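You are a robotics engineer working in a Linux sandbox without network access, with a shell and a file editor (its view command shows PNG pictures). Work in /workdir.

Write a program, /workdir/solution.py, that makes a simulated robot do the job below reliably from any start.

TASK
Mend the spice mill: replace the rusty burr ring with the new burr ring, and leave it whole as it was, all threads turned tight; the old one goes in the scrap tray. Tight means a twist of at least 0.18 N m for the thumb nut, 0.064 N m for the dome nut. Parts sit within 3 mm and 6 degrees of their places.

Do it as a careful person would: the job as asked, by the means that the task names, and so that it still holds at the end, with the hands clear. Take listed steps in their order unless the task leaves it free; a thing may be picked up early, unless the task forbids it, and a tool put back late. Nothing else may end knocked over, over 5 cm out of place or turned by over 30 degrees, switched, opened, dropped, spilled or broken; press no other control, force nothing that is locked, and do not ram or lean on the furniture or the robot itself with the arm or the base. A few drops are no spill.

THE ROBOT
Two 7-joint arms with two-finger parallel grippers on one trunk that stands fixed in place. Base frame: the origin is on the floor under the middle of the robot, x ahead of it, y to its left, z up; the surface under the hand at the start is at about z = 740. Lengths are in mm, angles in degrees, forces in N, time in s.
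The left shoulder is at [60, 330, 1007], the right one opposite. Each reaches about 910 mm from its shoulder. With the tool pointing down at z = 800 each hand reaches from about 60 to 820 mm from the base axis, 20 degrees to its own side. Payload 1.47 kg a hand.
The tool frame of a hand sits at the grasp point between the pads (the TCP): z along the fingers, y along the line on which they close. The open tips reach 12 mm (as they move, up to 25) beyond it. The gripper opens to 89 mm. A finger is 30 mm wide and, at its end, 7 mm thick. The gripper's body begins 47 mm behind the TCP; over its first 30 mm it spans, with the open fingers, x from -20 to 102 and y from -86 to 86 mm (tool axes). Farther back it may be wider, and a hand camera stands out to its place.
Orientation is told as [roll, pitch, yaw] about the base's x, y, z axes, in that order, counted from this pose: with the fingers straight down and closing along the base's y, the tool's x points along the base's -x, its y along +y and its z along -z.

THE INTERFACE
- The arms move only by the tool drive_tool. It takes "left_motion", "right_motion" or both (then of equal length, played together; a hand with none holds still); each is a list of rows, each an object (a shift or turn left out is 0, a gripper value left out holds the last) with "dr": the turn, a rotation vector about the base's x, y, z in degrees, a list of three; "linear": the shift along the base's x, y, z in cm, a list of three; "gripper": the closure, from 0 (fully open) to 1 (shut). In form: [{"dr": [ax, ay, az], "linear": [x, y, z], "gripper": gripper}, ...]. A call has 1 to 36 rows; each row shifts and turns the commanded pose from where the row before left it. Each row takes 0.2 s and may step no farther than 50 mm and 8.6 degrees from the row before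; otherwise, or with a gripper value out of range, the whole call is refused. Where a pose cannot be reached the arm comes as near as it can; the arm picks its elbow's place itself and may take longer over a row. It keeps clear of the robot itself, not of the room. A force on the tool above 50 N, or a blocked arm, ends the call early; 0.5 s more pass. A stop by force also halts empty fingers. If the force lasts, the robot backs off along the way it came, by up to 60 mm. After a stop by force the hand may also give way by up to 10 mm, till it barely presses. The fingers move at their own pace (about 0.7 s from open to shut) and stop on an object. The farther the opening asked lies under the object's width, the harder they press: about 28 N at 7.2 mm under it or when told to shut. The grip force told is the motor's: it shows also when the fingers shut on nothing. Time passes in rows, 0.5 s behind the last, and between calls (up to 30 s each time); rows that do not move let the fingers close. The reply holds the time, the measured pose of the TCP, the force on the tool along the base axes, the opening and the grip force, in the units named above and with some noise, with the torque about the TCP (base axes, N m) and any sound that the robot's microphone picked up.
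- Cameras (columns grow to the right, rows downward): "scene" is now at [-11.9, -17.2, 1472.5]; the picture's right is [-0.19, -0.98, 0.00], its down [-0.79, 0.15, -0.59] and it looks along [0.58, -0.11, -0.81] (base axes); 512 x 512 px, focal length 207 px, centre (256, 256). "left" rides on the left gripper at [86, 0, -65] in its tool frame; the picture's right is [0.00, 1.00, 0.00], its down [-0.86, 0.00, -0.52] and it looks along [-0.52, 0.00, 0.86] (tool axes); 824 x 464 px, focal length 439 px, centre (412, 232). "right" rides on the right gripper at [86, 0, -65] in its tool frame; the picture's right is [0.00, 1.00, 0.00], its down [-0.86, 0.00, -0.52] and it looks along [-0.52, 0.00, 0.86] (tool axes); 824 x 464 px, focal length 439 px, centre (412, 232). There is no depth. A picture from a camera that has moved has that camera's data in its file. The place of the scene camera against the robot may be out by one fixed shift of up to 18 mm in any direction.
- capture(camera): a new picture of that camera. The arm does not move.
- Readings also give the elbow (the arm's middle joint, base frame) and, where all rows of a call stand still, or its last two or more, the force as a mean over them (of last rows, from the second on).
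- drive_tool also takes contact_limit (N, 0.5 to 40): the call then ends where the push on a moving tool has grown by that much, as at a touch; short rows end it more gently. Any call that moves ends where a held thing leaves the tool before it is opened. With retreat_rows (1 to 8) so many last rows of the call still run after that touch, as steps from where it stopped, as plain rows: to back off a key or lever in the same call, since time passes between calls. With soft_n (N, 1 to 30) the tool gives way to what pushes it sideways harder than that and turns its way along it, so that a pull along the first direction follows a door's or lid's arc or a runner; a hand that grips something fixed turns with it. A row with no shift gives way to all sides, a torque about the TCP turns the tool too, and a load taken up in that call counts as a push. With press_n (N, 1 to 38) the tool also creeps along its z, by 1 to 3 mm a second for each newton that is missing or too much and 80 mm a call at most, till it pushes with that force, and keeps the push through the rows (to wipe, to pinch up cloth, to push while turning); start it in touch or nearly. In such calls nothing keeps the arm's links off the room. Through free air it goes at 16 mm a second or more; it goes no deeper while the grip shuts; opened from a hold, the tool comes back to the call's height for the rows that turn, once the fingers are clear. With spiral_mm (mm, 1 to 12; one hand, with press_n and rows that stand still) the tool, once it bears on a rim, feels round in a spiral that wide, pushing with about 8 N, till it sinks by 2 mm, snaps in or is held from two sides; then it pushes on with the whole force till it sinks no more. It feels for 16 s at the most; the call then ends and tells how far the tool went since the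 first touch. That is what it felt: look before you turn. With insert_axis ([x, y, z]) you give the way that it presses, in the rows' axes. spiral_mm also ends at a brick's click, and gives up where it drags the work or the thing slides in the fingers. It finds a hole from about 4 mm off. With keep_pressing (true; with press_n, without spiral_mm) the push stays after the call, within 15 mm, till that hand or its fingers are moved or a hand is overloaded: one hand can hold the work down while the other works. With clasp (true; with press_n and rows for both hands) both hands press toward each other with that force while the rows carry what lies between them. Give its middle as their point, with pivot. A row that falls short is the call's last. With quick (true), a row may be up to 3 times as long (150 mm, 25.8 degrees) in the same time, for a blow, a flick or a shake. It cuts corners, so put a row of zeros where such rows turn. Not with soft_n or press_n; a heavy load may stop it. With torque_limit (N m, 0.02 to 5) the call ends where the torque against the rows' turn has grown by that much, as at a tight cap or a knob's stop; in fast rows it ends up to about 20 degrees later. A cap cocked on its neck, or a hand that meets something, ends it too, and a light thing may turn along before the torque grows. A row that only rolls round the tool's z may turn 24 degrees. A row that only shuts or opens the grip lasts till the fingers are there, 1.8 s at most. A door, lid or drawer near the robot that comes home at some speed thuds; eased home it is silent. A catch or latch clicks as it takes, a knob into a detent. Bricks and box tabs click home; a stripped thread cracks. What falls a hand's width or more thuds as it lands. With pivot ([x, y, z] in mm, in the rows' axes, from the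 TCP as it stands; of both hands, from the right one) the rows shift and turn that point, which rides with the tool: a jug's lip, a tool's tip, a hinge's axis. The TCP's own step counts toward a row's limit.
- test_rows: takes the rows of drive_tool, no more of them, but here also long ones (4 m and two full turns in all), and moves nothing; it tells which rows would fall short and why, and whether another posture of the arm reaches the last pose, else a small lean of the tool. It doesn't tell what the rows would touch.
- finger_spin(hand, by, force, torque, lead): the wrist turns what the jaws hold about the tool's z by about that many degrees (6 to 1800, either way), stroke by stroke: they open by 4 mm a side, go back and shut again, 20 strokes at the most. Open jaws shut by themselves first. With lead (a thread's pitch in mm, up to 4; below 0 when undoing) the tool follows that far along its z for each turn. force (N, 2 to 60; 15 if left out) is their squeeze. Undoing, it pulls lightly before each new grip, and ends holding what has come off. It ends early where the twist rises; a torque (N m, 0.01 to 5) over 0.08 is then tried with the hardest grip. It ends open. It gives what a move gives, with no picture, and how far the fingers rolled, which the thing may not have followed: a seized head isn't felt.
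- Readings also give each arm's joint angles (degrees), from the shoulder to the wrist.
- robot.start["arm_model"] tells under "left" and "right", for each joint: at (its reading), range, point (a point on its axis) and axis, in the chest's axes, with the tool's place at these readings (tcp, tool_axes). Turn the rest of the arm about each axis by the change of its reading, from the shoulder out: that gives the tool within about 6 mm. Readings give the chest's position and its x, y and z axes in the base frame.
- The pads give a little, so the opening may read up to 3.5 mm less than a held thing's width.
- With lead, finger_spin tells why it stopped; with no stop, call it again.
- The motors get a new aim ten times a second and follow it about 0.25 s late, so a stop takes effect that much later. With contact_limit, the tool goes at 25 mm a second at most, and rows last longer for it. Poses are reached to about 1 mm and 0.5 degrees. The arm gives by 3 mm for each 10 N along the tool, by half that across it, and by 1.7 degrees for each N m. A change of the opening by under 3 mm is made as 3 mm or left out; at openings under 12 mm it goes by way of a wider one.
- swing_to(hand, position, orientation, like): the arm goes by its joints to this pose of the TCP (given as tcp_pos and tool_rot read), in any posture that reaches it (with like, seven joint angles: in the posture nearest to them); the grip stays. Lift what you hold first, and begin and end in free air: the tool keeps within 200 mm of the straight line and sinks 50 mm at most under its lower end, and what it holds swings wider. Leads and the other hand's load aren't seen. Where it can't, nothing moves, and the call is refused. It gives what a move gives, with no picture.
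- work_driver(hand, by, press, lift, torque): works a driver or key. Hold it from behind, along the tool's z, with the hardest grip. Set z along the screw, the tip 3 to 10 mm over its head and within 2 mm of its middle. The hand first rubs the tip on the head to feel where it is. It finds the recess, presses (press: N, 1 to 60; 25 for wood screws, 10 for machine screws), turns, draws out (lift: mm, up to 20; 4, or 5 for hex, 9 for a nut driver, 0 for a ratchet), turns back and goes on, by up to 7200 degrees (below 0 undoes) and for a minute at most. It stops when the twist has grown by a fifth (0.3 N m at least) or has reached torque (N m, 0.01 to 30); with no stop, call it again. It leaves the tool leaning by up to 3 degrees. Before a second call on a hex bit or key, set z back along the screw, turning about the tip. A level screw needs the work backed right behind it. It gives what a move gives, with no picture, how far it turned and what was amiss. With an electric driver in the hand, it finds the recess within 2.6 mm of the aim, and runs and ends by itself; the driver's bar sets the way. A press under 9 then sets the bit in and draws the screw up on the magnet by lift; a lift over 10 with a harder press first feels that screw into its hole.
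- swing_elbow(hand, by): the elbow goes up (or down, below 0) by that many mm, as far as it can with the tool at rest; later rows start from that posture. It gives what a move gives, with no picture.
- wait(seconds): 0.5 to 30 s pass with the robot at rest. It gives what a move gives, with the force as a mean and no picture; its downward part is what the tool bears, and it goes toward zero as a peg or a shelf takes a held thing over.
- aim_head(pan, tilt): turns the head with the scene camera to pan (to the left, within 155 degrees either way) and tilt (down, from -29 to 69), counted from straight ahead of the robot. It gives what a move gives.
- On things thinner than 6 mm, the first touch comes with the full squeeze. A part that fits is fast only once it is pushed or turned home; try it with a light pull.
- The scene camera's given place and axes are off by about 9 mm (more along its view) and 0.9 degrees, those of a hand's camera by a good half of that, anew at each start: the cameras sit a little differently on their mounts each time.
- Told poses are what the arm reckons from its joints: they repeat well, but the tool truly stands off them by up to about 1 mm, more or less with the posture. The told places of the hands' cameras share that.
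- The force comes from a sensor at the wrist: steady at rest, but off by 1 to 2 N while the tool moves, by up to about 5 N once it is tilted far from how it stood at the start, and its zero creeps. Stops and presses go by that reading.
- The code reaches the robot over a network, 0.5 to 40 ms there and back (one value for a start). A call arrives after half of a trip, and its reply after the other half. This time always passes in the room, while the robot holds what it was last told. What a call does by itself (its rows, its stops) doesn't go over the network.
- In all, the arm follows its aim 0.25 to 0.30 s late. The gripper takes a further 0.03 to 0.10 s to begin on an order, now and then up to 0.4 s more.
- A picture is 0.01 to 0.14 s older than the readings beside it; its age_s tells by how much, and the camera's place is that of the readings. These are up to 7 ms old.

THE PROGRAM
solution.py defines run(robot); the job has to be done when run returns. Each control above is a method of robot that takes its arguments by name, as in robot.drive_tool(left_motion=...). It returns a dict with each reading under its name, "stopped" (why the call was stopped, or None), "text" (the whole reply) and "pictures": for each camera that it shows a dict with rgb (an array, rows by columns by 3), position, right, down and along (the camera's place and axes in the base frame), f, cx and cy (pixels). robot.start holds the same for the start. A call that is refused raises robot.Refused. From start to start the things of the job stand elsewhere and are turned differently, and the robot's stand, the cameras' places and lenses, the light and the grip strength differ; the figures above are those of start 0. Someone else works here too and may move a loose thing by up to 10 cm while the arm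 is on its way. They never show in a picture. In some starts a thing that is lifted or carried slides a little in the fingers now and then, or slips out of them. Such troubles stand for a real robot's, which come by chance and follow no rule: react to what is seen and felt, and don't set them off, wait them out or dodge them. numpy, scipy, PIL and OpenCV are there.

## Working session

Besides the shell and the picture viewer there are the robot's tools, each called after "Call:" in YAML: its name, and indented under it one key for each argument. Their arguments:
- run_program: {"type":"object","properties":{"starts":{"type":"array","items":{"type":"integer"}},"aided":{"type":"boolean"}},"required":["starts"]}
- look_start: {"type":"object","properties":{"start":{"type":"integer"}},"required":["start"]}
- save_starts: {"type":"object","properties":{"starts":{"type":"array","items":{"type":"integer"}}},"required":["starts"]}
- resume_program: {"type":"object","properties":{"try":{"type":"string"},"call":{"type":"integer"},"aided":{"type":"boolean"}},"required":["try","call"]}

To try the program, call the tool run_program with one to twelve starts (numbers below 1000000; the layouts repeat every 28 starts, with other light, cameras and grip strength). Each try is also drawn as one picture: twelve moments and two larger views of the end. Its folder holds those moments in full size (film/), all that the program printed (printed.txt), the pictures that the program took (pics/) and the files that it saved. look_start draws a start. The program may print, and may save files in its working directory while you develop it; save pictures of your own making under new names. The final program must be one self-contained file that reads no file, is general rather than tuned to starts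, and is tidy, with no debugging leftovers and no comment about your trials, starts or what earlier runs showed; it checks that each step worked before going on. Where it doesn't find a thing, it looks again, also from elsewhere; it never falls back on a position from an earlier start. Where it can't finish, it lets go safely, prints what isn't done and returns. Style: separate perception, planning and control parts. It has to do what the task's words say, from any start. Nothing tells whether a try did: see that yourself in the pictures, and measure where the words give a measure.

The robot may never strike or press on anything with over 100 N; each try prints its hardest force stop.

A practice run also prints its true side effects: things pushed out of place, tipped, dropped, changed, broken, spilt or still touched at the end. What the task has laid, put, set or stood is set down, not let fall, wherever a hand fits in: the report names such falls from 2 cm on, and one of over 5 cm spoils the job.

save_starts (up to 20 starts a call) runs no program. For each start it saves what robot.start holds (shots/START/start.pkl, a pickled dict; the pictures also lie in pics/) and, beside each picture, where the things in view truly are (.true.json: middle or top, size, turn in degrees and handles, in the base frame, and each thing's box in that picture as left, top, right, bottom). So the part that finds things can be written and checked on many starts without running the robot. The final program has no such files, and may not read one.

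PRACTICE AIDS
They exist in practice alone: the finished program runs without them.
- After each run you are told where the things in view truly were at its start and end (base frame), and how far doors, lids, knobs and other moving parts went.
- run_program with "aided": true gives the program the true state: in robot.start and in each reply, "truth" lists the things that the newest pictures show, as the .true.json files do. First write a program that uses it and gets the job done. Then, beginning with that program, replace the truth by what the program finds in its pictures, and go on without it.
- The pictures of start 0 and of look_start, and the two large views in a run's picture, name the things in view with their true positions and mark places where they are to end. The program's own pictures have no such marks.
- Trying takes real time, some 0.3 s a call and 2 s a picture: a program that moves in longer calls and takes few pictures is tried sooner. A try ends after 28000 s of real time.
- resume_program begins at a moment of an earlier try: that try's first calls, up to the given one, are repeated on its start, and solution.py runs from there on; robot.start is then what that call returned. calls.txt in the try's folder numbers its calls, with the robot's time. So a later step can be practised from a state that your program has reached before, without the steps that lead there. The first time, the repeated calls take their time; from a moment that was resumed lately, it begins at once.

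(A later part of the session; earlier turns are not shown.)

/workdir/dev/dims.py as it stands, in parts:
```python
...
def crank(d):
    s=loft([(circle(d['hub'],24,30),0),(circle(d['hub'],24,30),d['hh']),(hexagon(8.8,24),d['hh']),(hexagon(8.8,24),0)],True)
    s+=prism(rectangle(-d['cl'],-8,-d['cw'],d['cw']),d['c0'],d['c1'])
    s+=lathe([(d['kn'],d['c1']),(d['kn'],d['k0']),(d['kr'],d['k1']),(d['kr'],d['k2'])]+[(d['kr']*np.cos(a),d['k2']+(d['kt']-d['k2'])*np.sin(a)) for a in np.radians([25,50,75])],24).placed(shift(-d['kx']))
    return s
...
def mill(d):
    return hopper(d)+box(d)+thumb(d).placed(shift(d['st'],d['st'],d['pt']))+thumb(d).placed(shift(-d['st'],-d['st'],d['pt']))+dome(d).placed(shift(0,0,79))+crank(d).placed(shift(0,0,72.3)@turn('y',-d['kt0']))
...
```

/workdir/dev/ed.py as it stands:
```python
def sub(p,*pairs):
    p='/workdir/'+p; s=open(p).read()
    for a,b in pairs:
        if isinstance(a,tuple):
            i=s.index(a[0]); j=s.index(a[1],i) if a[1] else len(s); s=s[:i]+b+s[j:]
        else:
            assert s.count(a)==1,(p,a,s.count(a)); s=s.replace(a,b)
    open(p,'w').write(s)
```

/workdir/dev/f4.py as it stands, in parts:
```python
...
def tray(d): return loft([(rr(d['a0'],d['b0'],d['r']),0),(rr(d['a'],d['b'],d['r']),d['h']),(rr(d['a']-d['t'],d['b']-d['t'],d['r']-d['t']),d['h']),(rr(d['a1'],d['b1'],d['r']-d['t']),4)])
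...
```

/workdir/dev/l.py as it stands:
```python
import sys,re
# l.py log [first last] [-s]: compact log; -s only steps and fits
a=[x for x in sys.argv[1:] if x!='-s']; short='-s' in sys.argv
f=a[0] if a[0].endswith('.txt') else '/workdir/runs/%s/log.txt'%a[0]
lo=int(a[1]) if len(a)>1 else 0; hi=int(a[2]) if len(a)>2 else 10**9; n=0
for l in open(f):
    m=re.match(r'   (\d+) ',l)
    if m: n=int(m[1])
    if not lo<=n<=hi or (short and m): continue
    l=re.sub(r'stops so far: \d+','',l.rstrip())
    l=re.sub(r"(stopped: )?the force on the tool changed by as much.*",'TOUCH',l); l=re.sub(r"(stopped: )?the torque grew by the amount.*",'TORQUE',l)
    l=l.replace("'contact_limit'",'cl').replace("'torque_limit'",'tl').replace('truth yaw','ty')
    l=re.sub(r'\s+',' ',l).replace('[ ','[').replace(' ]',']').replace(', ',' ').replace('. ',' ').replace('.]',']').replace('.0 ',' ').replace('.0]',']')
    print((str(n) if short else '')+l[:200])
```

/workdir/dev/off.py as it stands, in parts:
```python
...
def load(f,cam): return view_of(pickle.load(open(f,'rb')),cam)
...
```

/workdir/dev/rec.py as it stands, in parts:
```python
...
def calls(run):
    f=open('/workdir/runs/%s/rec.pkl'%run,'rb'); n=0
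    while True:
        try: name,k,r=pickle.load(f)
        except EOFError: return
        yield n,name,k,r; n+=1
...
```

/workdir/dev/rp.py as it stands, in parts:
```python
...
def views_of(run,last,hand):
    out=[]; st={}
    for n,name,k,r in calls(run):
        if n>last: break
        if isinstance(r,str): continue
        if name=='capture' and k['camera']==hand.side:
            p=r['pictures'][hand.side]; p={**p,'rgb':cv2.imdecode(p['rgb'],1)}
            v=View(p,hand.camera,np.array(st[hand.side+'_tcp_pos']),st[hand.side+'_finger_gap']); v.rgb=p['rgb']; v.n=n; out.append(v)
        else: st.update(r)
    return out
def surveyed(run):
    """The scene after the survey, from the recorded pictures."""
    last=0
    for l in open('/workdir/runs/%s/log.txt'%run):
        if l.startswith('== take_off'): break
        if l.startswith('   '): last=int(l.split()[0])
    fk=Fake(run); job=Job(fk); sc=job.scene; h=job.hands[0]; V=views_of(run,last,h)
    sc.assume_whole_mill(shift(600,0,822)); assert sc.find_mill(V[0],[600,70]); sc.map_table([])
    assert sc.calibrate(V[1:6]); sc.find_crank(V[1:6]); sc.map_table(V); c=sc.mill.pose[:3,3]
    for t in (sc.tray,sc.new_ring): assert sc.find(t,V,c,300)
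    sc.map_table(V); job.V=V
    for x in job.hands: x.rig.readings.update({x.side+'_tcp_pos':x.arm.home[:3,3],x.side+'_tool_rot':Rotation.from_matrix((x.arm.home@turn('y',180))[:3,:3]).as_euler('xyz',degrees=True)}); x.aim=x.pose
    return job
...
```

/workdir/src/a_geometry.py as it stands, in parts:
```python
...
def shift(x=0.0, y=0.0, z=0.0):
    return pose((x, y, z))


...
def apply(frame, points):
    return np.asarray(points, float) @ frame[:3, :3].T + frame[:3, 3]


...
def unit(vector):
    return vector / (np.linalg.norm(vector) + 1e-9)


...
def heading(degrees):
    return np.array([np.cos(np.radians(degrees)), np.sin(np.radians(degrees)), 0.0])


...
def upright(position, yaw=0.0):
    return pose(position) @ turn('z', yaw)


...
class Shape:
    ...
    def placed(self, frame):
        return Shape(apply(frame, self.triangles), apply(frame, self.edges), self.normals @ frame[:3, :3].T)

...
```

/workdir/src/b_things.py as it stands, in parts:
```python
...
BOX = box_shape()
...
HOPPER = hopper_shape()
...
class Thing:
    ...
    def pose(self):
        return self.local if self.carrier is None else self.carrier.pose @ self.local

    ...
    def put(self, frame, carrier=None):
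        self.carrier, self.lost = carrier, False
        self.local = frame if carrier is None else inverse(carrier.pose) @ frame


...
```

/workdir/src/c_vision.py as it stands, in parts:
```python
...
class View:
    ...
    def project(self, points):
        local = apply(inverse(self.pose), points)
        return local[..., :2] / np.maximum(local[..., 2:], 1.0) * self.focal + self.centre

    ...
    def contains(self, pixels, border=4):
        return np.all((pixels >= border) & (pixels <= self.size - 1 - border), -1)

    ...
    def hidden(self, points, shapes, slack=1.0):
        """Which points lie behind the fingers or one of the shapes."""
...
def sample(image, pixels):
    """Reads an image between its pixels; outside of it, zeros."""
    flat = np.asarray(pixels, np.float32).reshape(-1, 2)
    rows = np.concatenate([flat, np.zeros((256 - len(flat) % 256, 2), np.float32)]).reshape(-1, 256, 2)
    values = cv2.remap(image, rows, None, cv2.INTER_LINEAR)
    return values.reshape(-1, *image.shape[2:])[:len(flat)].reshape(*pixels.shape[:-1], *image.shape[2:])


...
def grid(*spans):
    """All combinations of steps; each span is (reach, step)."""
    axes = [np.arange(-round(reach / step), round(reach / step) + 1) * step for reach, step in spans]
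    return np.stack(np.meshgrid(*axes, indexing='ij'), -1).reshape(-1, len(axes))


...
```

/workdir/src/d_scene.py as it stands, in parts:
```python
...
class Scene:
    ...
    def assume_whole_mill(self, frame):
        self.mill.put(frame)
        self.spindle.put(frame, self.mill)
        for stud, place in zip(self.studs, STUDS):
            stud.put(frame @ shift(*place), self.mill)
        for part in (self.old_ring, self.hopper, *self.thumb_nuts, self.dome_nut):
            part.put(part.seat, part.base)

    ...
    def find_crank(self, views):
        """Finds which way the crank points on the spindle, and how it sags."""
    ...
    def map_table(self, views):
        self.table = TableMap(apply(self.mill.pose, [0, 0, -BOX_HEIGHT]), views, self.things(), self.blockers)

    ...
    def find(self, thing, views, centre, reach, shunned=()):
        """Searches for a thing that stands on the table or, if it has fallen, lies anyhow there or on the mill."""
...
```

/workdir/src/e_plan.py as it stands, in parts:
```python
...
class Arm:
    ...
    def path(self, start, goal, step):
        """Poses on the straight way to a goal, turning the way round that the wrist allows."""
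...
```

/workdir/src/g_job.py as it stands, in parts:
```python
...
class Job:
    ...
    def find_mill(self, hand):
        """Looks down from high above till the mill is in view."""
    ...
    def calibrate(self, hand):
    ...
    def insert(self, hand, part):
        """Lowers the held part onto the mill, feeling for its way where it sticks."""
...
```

View /workdir/dev/v.png

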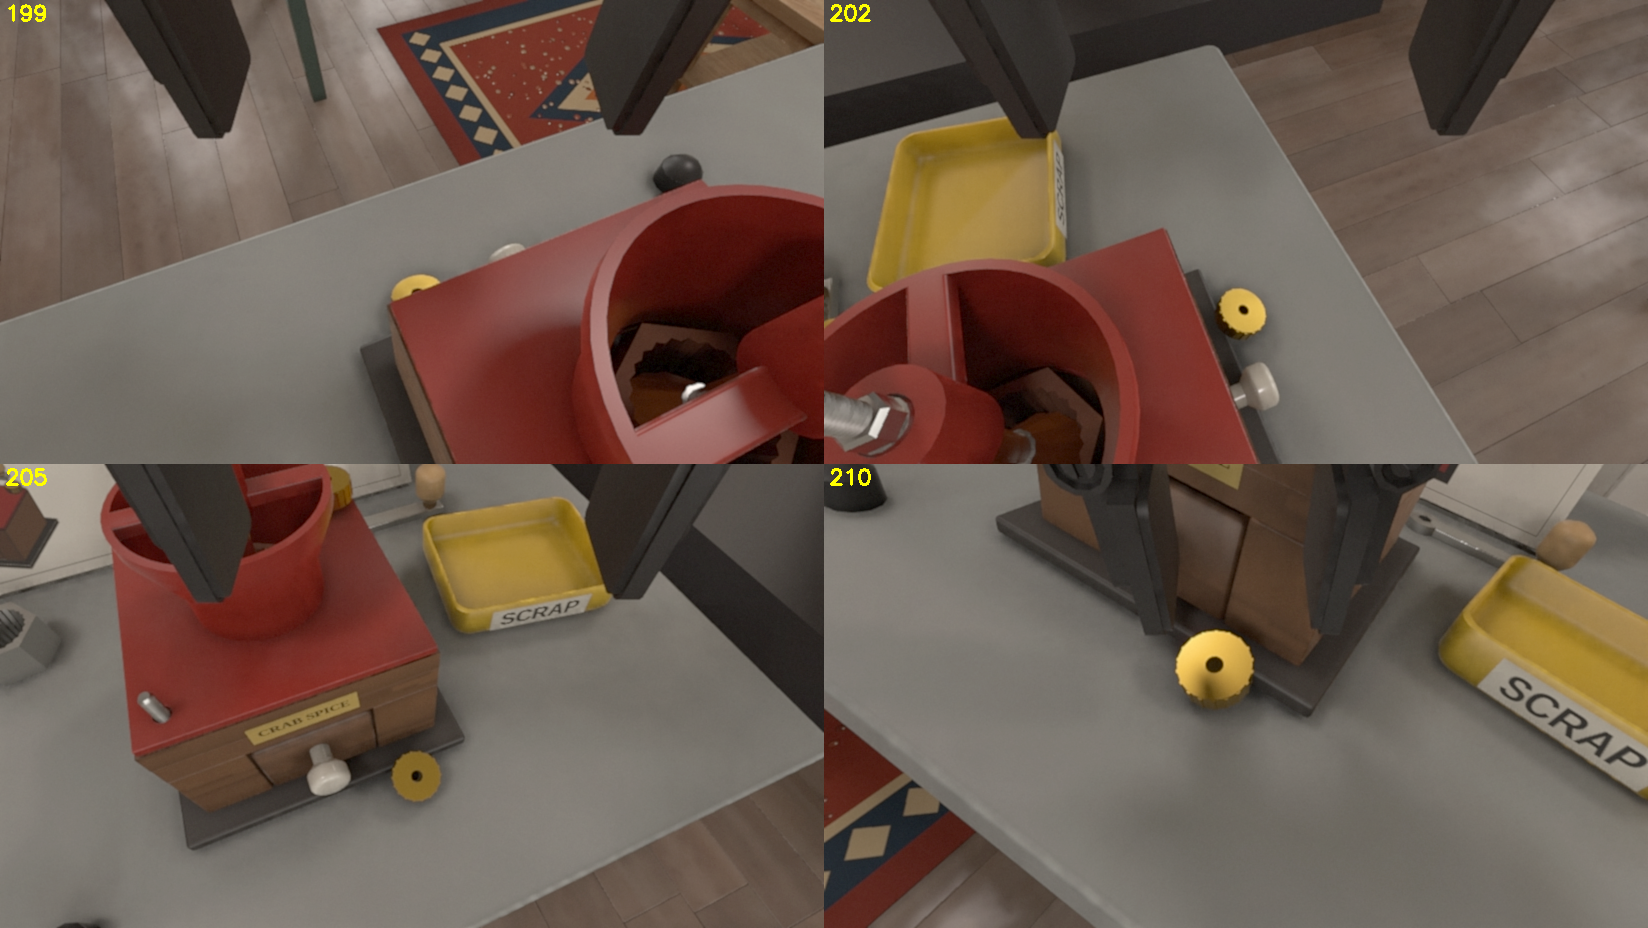

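```bash
cd /workdir && python dev/l.py 021_start203 103 140 -s | cut -c1-140 | head -40; L=$(grep " capture" runs/021_start203/log.txt | awk '$1>103 {printf "%s ",$1}' | cut -d' ' -f2-5); python dev/rec.py 021_start203 pic $L
```

```text
103PRINT Trying to take off the crank: the crank slipped out of the fingers.
103== take_off crank
103== recover crank
103== send_home right
103== search_for left crank .
103== look_round left  .
111 * search -> seen([560.5 -223.6 739.5] yaw 1.6 tilt 0 sup 0.36/431) 4.9s
111 * search -> seen([547.8 -220 751.5] yaw 42.5 tilt 90 sup 0.40/475) 4.8s
111 * search -> seen([567 -216.7 751.5] yaw 45.2 tilt 90 sup 0.49/446) 5.3s
111 * search -> seen([580.5 22 825.5] yaw -90.1 tilt 0 sup 0.46/107) 1.1s
111 * search -> seen([576.5 -23.7 837.5] yaw -42.6 tilt 90 sup 0.33/169) 1.1s
111 * search -> seen([535.7 -35.4 837.5] yaw -225.3 tilt 90 sup 0.31/639) 1.2s
111 * find crank -> True ERR [52.6 161 158.7] ty 161 tilt 77 18.9s
111== look_round left   110
122 * search -> seen([678.3 -50.9 739.5] yaw -89.7 tilt 0 sup 0.65/187) 0.6s
122 * search -> seen([691.7 7.8 751.5] yaw -225.6 tilt 90 sup 0.45/387) 0.6s
122 * search -> seen([691.7 -71.4 751.5] yaw -44.3 tilt 90 sup 0.46/409) 0.6s
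122 * search -> seen([549.6 -85.9 825.5] yaw -234.2 tilt 0 sup 0.27/381) 2.1s
122 * search -> seen([632 -121.6 837.5] yaw 9.4 tilt 90 sup 0.23/488) 2.2s
122 * search -> seen([536 1.5 837.5] yaw -226.7 tilt 90 sup 0.25/679) 2.3s
122 * find crank -> True ERR [91.1 182.6 5.3] ty 161 tilt 77 9.5s
122PRINT Trying to take off the crank: found no way to take up the crank.
122== take_off crank
122== recover crank
122PRINT Trying to take off the crank: found no way to take up the crank.
122== take_off crank
122== recover crank
122PRINT Trying to take off the crank: found no way to take up the crank.
122== take_off crank
122== recover crank
122PRINT Trying to take off the crank: found no way to take up the crank.
122== take_off crank
122== recover crank
122PRINT Trying to take off the crank: found no way to take up the crank.
122== take_off crank
122== recover crank
122PRINT Trying to take off the crank: found no way to take up the crank.
122== let_go
122== clear_hands
122== send_home left
```

View /workdir/dev/v.png

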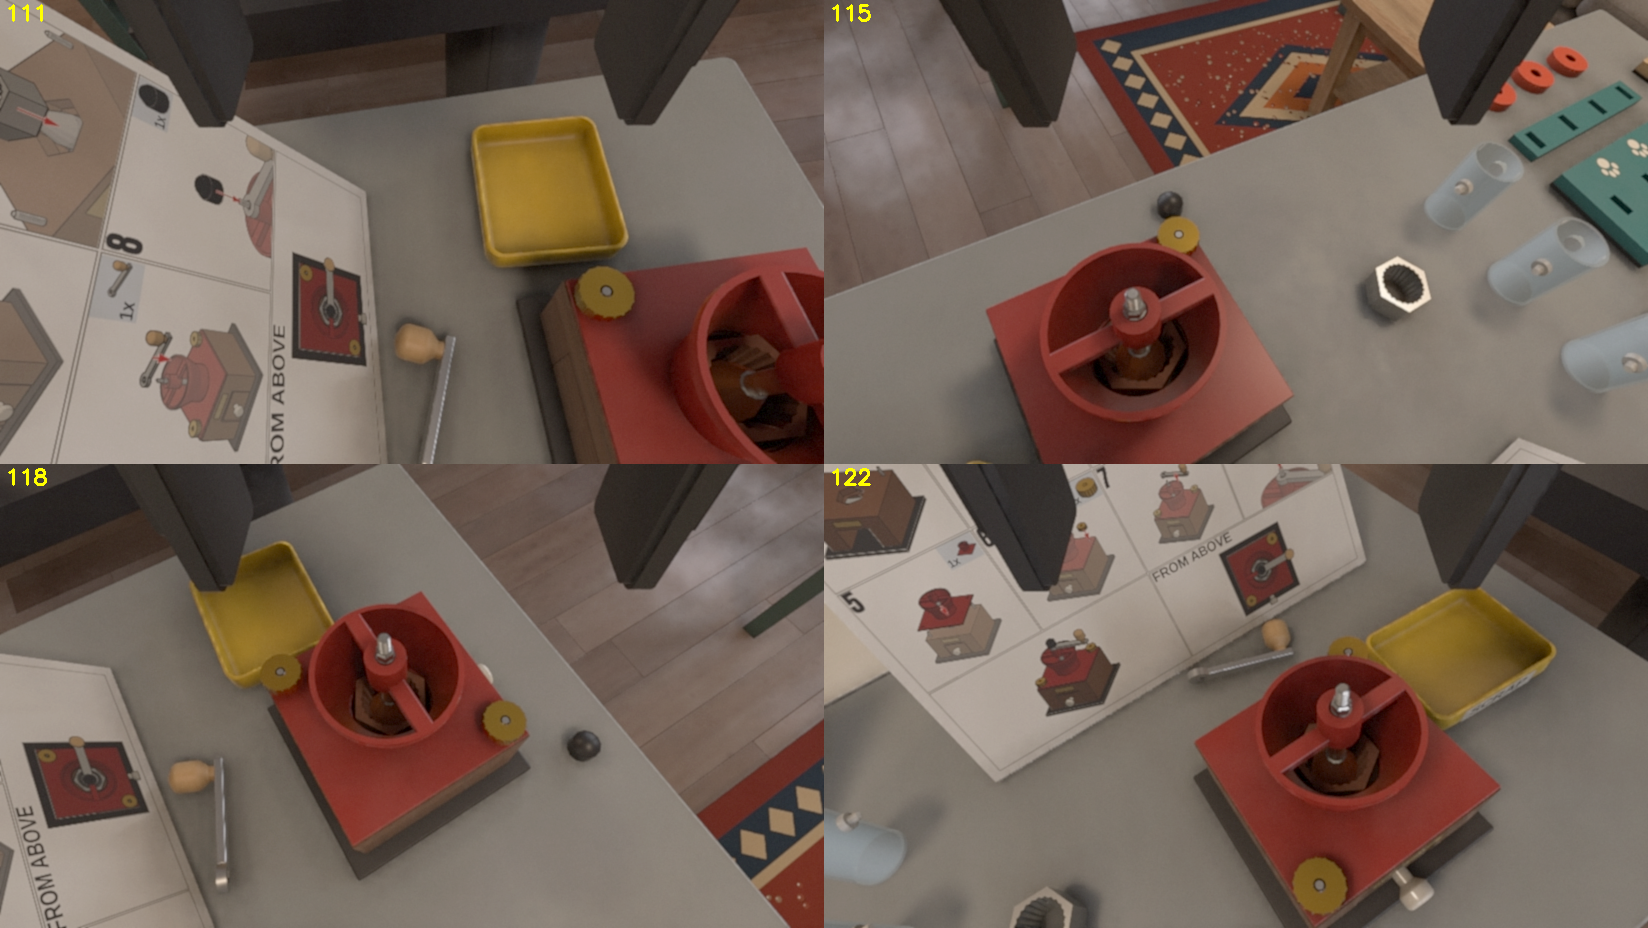

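```bash
cd /workdir && python - <<'E'
import sys; sys.path.insert(0,'dev')
from rec import calls
for n,name,k,r in calls('021_start203'):
    if n==118:
        for t in r['truth']: print({a:b for a,b in t.items() if a!='box'})
        break
E
```

```text
{'name': 'spice drawer', 'centre': [605.0, -6.0, 771.0], 'size': [60.0, 126.0, 43.0], 'yaw': 180.0, 'tilt': 0, 'foot_top_z': [750.0, 793.0]}
{'name': 'burr spindle', 'centre': [605.0, -30.0, 861.0], 'size': [29.0, 29.0, 102.0], 'yaw': -176.0, 'tilt': 1, 'foot_top_z': [810.0, 912.0]}
{'name': 'new burr ring', 'centre': [827.0, -70.0, 753.0], 'size': [44.0, 51.0, 26.0], 'yaw': 149.0, 'tilt': 0, 'foot_top_z': [740.0, 766.0]}
{'name': 'hopper', 'centre': [605.0, -30.0, 858.0], 'size': [130.0, 130.0, 72.0], 'yaw': 180.0, 'tilt': 0, 'foot_top_z': [822.0, 894.0]}
{'name': 'crank handle', 'centre': [587.0, -193.0, 754.0], 'size': [102.0, 24.0, 40.0], 'yaw': 161.0, 'tilt': 77, 'foot_top_z': [735.0, 772.0]}
{'name': 'thumb nut', 'centre': [657.0, 22.0, 833.0], 'size': [26.0, 26.0, 14.0], 'yaw': -180.0, 'tilt': 0, 'foot_top_z': [826.0, 840.0]}
{'name': 'thumb nut', 'centre': [553.0, -82.0, 833.0], 'size': [26.0, 26.0, 14.0], 'yaw': -180.0, 'tilt': 0, 'foot_top_z': [826.0, 840.0]}
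{'name': 'dome nut', 'centre': [693.0, 98.0, 750.0], 'size': [24.0, 24.0, 20.0], 'yaw': -123.0, 'tilt': 0, 'foot_top_z': [740.0, 760.0]}
{'name': 'rusty burr ring', 'centre': [605.0, -30.0, 823.0], 'size': [44.0, 51.0, 26.0], 'yaw': -180.0, 'tilt': 0, 'foot_top_z': [810.0, 836.0]}
{'name': 'scrap tray', 'top': [441.0, -71.0, 744.0], 'size': [114.0, 94.0], 'yaw': 176.0}
{'name': 'spice mill box', 'centre': [605.0, -30.0, 790.0], 'size': [160.0, 160.0, 100.0], 'yaw': 180.0, 'tilt': 0, 'foot_top_z': [740.0, 840.0]}
{'name': 'mill leaflet', 'centre': [625.0, -309.0, 873.0], 'size': [420.0, 193.0, 265.0], 'yaw': -180.0, 'tilt': 0, 'foot_top_z': [740.0, 1005.0]}
{'name': 'scrap tray', 'centre': [441.0, -71.0, 753.0], 'size': [120.0, 100.0, 26.0], 'yaw': 176.0, 'tilt': 0, 'foot_top_z': [740.0, 766.0]}
{'name': 'treat beaker', 'centre': [945.0, -30.0, 782.0], 'size': [68.0, 46.0, 84.0], 'yaw': -180.0, 'tilt': 0, 'foot_top_z': [740.0, 824.0]}
{'name': 'treat beaker', 'centre': [945.0, -120.0, 782.0], 'size': [68.0, 46.0, 84.0], 'yaw': -180.0, 'tilt': 0, 'foot_top_z': [740.0, 824.0]}
{'name': 'treat beaker', 'centre': [945.0, -210.0, 782.0], 'size': [68.0, 46.0, 84.0], 'yaw': -180.0, 'tilt': 0, 'foot_top_z': [740.0, 824.0]}
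```

```bash
cd /workdir && python - <<'E'
import sys; sys.path.insert(0,'dev')
from ed import sub
sub('dev/rp.py',(("    sc.assume_whole_mill(shift(600,0,822)); assert sc.find_mill","    for x in job.hands"),
"""    import os; cf='/workdir/dev/cache/%s.pkl'%run; os.makedirs('/workdir/dev/cache',exist_ok=True)
    sc.assume_whole_mill(shift(600,0,822))
    if os.path.exists(cf):
        h.camera.error,m,c,t,r=pickle.load(open(cf,'rb')); h.camera.calibrated=True; sc.mill.put(m); sc.crank.put(c,sc.spindle); sc.tray.put(t); sc.new_ring.put(r)
    else:
        assert sc.find_mill(V[0],[600,70]); sc.map_table([])
        assert sc.calibrate(V[1:6]); sc.find_crank(V[1:6]); sc.map_table(V); c=sc.mill.pose[:3,3]
        for t in (sc.tray,sc.new_ring): assert sc.find(t,V,c,300)
        pickle.dump((h.camera.error,sc.mill.pose,sc.crank.pose,sc.tray.pose,sc.new_ring.pose),open(cf,'wb'))
    sc.map_table(V); job.V=V
"""),
("v.rgb=p['rgb']; v.n=n;","v.rgb=p['rgb']; v.n=n; v.truth=r.get('truth') or [];"))
E
cat > dev/t15.py <<'E'
from rp import *
np.set_printoptions(precision=2)
def med(v,p,r):
    px=v.project(p+np.column_stack([grid((r,r/3),(r,r/3))*0.75,np.zeros(49)])@v.pose[:3,:3].T)
    return np.median(sample(v.tones,px),0) if v.contains(px).all() else None
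for run in sys.argv[1:]:
    job=surveyed(run); sc=job.scene; V=views_of(run,700,job.hands[0]); out={k:[] for k in('thumb','dome','knob','table','plate','tray','wood')}; first={k:0 for k in out}
    for v in V:
        if v.n==job.V[-1].n: first={k:len(x) for k,x in out.items()}
        blk=[BOX.placed(sc.mill.pose)]+[HOPPER.placed(upright([*t['centre'][:2],t['centre'][2]-36],t['yaw'])) for t in v.truth if t['name']=='hopper']
        pts=[]
        for t in v.truth:
            if t['name']=='thumb nut': pts.append(('thumb',np.array(t['centre'],float)+[0,0,2]))
            if t['name']=='dome nut': pts.append(('dome',np.array(t['centre'],float)))
            if t['name']=='crank handle' and t['tilt']<8: pts.append(('knob',np.array(t['centre'],float)+39*heading(t['yaw'])+[0,0,7]))
            if t['name']=='scrap tray' and 'top' in t: pts.append(('tray',np.array(t['top'],float)))
        pts+=[('table',apply(sc.mill.pose,[-40,130,-82])),('wood',apply(sc.mill.pose,[-67,0,-40])),('plate',apply(sc.mill.pose,[-74,0,-73]))]
        for k,p in pts:
            q=p+14*unit(v.eye-p)+np.array([[0,0,0],[5,0,0],[-5,0,0],[0,5,0],[0,-5,0]])
            if not v.hidden(q,blk).any():
                m=med(v,p,3 if k=='plate' else 9)
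                if m is not None: out[k].append(m)
    print(run)
    for k,x in out.items():
        x=np.array(x)
        if len(x): print(' ',k,len(x),first[k],'survey',np.median(x[:max(first[k],1)],0),'5%',np.percentile(x,5,0),'95%',np.percentile(x,95,0))
E
cd dev; (python t15.py 021_start203 021_start218 021_start196 > /tmp/a.txt &  python t15.py 021_start201 021_start205 021_start210 > /tmp/b.txt; wait); cat /tmp/a.txt /tmp/b.txt
```

```text
021_start203
  thumb 19 10 survey [4.22 0.29 0.58] 5% [3.91 0.13 0.4 ] 95% [5.24 0.32 0.62]
  dome 11 6 survey [3.81 0.1  0.05] 5% [3.53 0.09 0.03] 95% [3.85 0.1  0.06]
  knob 9 5 survey [4.55 0.27 0.24] 5% [3.88 0.24 0.2 ] 95% [4.71 0.28 0.24]
  table 9 3 survey [4.66 0.07 0.05] 5% [4.52 0.07 0.05] 95% [4.7  0.08 0.06]
  plate 4 1 survey [3.18 0.12 0.06] 5% [3.09 0.09 0.03] 95% [3.51 0.13 0.06]
  tray 11 4 survey [4.22 0.28 0.61] 5% [4.06 0.27 0.51] 95% [4.59 0.3  0.67]
  wood 2 1 survey [3.71 0.35 0.21] 5% [3.7  0.35 0.21] 95% [3.71 0.37 0.22]
021_start218
  thumb 66 11 survey [4.2  0.28 0.58] 5% [3.92 0.17 0.48] 95% [5.17 0.29 0.6 ]
  dome 36 6 survey [3.75 0.07 0.03] 5% [3.52 0.06 0.03] 95% [3.8  0.07 0.04]
  knob 33 5 survey [4.58 0.25 0.24] 5% [4.24 0.24 0.23] 95% [4.66 0.26 0.24]
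  table 64 3 survey [4.61 0.04 0.05] 5% [4.57 0.04 0.04] 95% [4.72 0.05 0.05]
  plate 13 1 survey [3.47 0.17 0.12] 5% [3.28 0.1  0.06] 95% [3.69 0.15 0.09]
  tray 52 4 survey [4.43 0.25 0.53] 5% [4.35 0.24 0.44] 95% [4.67 0.26 0.68]
  wood 5 0 survey [3.78 0.36 0.24] 5% [3.76 0.37 0.24] 95% [3.81 0.37 0.25]
021_start196
  thumb 50 9 survey [4.18 0.22 0.53] 5% [3.75 0.08 0.4 ] 95% [5.26 0.25 0.56]
  dome 15 6 survey [3.78 0.01 0.  ] 5% [ 3.42  0.   -0.01] 95% [3.9  0.02 0.  ]
  knob 12 4 survey [4.51 0.19 0.19] 5% [4.05 0.17 0.18] 95% [4.73 0.2  0.2 ]
  table 15 3 survey [ 4.67 -0.01  0.01] 5% [ 4.58 -0.02  0.  ] 95% [ 4.74 -0.01  0.01]
  plate 6 1 survey [3.32 0.05 0.03] 5% [3.2  0.05 0.01] 95% [3.31 0.08 0.04]
  tray 16 4 survey [4.42 0.2  0.56] 5% [3.48 0.18 0.16] 95% [4.46 0.41 0.63]
  wood 4 0 survey [3.79 0.31 0.18] 5% [3.79 0.27 0.14] 95% [3.85 0.3  0.18]
021_start201
  thumb 50 9 survey [4.27 0.25 0.57] 5% [3.73 0.12 0.35] 95% [5.15 0.33 0.61]
  dome 24 6 survey [3.81 0.05 0.03] 5% [3.58 0.04 0.02] 95% [3.86 0.06 0.04]
  knob 14 5 survey [4.56 0.22 0.22] 5% [4.07 0.2  0.2 ] 95% [4.66 0.25 0.24]
  table 21 4 survey [4.62 0.02 0.04] 5% [4.57 0.02 0.04] 95% [4.76 0.02 0.04]
  plate 10 3 survey [3.36 0.09 0.04] 5% [3.19 0.05 0.03] 95% [3.62 0.1  0.05]
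  tray 13 5 survey [4.57 0.24 0.55] 5% [3.51 0.23 0.18] 95% [4.69 0.41 0.62]
  wood 5 1 survey [3.75 0.32 0.2 ] 5% [3.65 0.31 0.19] 95% [3.9  0.33 0.2 ]
021_start205
  thumb 57 12 survey [4.24 0.22 0.56] 5% [3.75 0.09 0.42] 95% [5.24 0.26 0.59]
  dome 12 6 survey [3.8  0.02 0.03] 5% [3.58 0.01 0.02] 95% [3.84 0.02 0.03]
  knob 17 5 survey [4.51 0.2  0.21] 5% [4.12 0.19 0.2 ] 95% [4.7  0.21 0.22]
  table 17 4 survey [ 4.66 -0.01  0.03] 5% [ 4.61 -0.01  0.03] 95% [ 4.69 -0.    0.03]
  plate 6 1 survey [3.35 0.05 0.04] 5% [ 3.29  0.01 -0.  ] 95% [3.85 0.08 0.05]
  tray 22 4 survey [4.17 0.2  0.61] 5% [3.31 0.2  0.2 ] 95% [4.49 0.44 0.67]
  wood 3 0 survey [3.81 0.32 0.21] 5% [3.82 0.29 0.17] 95% [3.87 0.32 0.21]
021_start210
  thumb 38 11 survey [4.3  0.28 0.6 ] 5% [3.78 0.04 0.24] 95% [5.36 0.33 0.65]
  dome 19 6 survey [3.8  0.08 0.05] 5% [3.15 0.03 0.01] 95% [3.9  0.08 0.05]
  knob 23 5 survey [4.48 0.25 0.24] 5% [4.09 0.22 0.21] 95% [4.68 0.28 0.26]
  table 26 4 survey [4.69 0.06 0.06] 5% [4.46 0.05 0.05] 95% [4.78 0.06 0.06]
  plate 8 1 survey [3.27 0.11 0.06] 5% [3.12 0.07 0.03] 95% [3.47 0.12 0.06]
  tray 16 5 survey [4.33 0.27 0.68] 5% [3.55 0.22 0.18] 95% [4.53 0.48 0.69]
  wood 4 1 survey [3.76 0.34 0.2 ] 5% [3.76 0.33 0.19] 95% [3.85 0.35 0.21]
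```

```bash
cd /workdir && W=175 dev/ll 021_start207 396 412 | cut -c1-175; echo; W=175 dev/ll 021_start212 382 395
```

```text
 396 R n12 {cl: 5} t829 p[494.7 73.3 821.8] r[-0.2 -0.1 179.8] F[-0.1 -0.1 0] Tz-0.06 g35.6
 397 R n1 t830 p[494.7 73.3 821.9] r[-0.2 -0.1 179.8] F[0.1 -0.1 0] Tz-0.03 g22
 398 R n4 t832 p[494.8 73.1 844.2] r[-0.2 -0.1 179.8] F[0 0.1 -2.8] Tz-0.08 g22
== insert right hopper
 399 R n9 t834 p[495.2 73.1 1005] r[-0.2 -0.1 179.8] F[-0.2 0 -3] Tz-0.07 g22
 400 R n10 t837 p[655.4 -31 1005.1] r[-0.1 -0.2 -179.7] F[0 0 -3] Tz-0.08 g22
 401 R n2 {cl: 10} t838 p[655.1 -30.8 1005] r[-0.1 -0.2 -179.7] F[-0.1 0.1 -3] Tz-0.07 g22
 402 capture right
 * fit_among -> seen([654.3 -31.1 922.6] yaw 0.2 tilt 0.4 sup 0.67/334) 0.1s
 * refit_held hopper ->  ERR [-0.2 0.8 0.4] ty 180 tilt 0 0.1s
 * fit_among -> seen([654.4 -29.7 820.9] yaw -0 tilt 0 sup 0.72/106) 0.1s
 403 R n2 t839 p[655.1 -30.8 1005] r[-0.1 -0.2 -179.7] F[0 0.1 -3] Tz-0.08 g22
== sink right hopper [654.9 -30.2 902.7] yaw -180 tilt 0
 404 R n36 {cl: 3} t847 p[655.1 -30.7 927.8] r[-0.1 -0.2 -179.7] F[0.1 -0.2 -1.5] Tz-0.07 g22 row 36 : TOUCH
 405 R n25 {cl: 3} t848 p[655.1 -30.7 927.8] r[-0.1 -0.2 -179.7] F[0 -0.1 -1.4] Tz-0.07 g22 row 4 : TOUCH
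 406 R n3 {'press_n': 6 'spiral_mm': 3} t865 p[656.5 -31 927.9] r[-0.2 -0.3 179.3] F[-0.6 0.6 2.3] Tz-0.07 g22 the right tool went since the first touch: [1.4 -0.7 0.2]
 407 R n3 {'press_n': 6 'spiral_mm': 4} t882 p[655.7 -31.3 927.6] r[-0.2 -0.3 -178.9] F[-0.8 0.6 2.7] Tz-0.06 g22 the right tool went since the first touch: [-1.1 -0.3 -0.2]
 408 R n3 {'press_n': 6 'spiral_mm': 5} t899 p[655.3 -26 927.7] r[-0.3 -0.2 -179.9] F[-0.1 -0.2 2.2] Tz-0.07 g22 the right tool went since the first touch: [-0.5 5.2 0]
 409 R n27 {cl: 20} t905 p[655.3 -25.5 1003.7] r[-0.2 0.2 -179.9] F[-0.1 0.1 -3.2] Tz-0.07 g22
PRINT Trying to put on the hopper: the hopper did not go onto its seat.
== put_on hopper
== recover hopper
== insert right hopper
 410 R n2 t906 p[654.9 -29.7 1003.7] r[-0.2 0.2 -179.9] F[-0.2 0.2 -3.1] Tz-0.08 g22
 411 R n2 {cl: 10} t906 p[654.9 -29.6 1003.6] r[-0.2 0.2 -179.9] F[-0.2 0.2 -3.2] Tz-0.08 g22
 412 R n2 {cl: 10} t908 p[655.1 -30.6 1004.6] r[-0.2 -0.3 -179.4] F[-0.1 0 -3.1] Tz-0.06 g22

 382 n9 t788 p[505.7 218.8 1007.3] r[-0.2 0.1 179.9] F[0.7 -0.1 -2.6] Tz0.00 g22
 383 n11 t791 p[707.1 171.5 1006] r[-0.2 0 179.9] F[0.6 -0.4 -2.3] Tz0.00 g22
 384 n2 {cl: 10} t792 p[707.1 171.6 1006.1] r[-0.2 0 179.9] F[0.9 -0.3 -2.5] Tz0.01 g22
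 385 n2 {cl: 10} t793 p[705.5 171.2 1006.6] r[-0.2 0.1 179.9] F[0.9 -0.2 -2.6] Tz0.00 g22
 386 capture left
 * fit_among -> seen([704.4 171.4 919.3] yaw 0.1 tilt 0.4 sup 0.64/342) 0.1s
 * refit_held hopper ->  ERR [-0.3 0.4 0.3] ty -180 tilt 0 0.1s
 * fit_among -> seen([705 170.1 822.1] yaw -0.2 tilt 0 sup 0.75/118) 0.1s
 387 n2 t794 p[705.7 170.3 1010.9] r[-0.4 0.5 179.4] F[0.9 -0.4 -2.5] Tz0.01 g22
== sink left hopper [705.9 170.3 909.5] yaw -180 tilt 1
 388 n36 {cl: 3} t802 p[706 169.9 933.8] r[-0.4 0.5 179.4] F[1.2 -0.3 -1.3] Tz0.01 g22 row 36 : TOUCH
 389 n24 {cl: 3} t803 p[705.8 169.9 933.8] r[-0.4 0.4 179.4] F[0.6 -0.2 -1.5] Tz0.01 g22 row 3 : TOUCH
 390 n3 {'press_n': 6 'spiral_mm': 3} t820 p[706 171.3 934.1] r[-0.3 0.7 179.3] F[1.2 -1 3.1] Tz0.01 g22 the left tool went since the first touch: [-0.2 1.6 0.1]
 391 n3 {'press_n': 6 'spiral_mm': 4} t837 p[704.7 170.4 934] r[-0.3 0.8 179.3] F[1.6 -0.7 3.9] Tz0.01 g22 the left tool went since the first touch: [-0.9 -1 -0.1]
 392 n3 {'press_n': 6 'spiral_mm': 5} t854 p[699.7 168 934.3] r[-0.3 0.8 179.3] F[1.2 -0.2 3.8] Tz0.01 g22 the left tool went since the first touch: [-5.1 -2.4 0.3]
 393 n27 {cl: 20} t860 p[700 167.9 1009.2] r[-0.4 0.6 179.3] F[0.6 -0.5 -2.9] Tz0.01 g22
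PRINT Trying to put on the hopper: the hopper did not go onto its seat.
== put_on hopper
== recover hopper
== insert left hopper
 394 n2 t861 p[706 170.4 1009.5] r[-0.3 0.1 179.8] F[0.5 -0.1 -2.8] Tz0.00 g22
 395 n2 {cl: 10} t862 p[705.9 170.4 1009.3] r[-0.3 0.1 179.8] F[0.6 -0.4 -2.7] Tz0.00 g22
```

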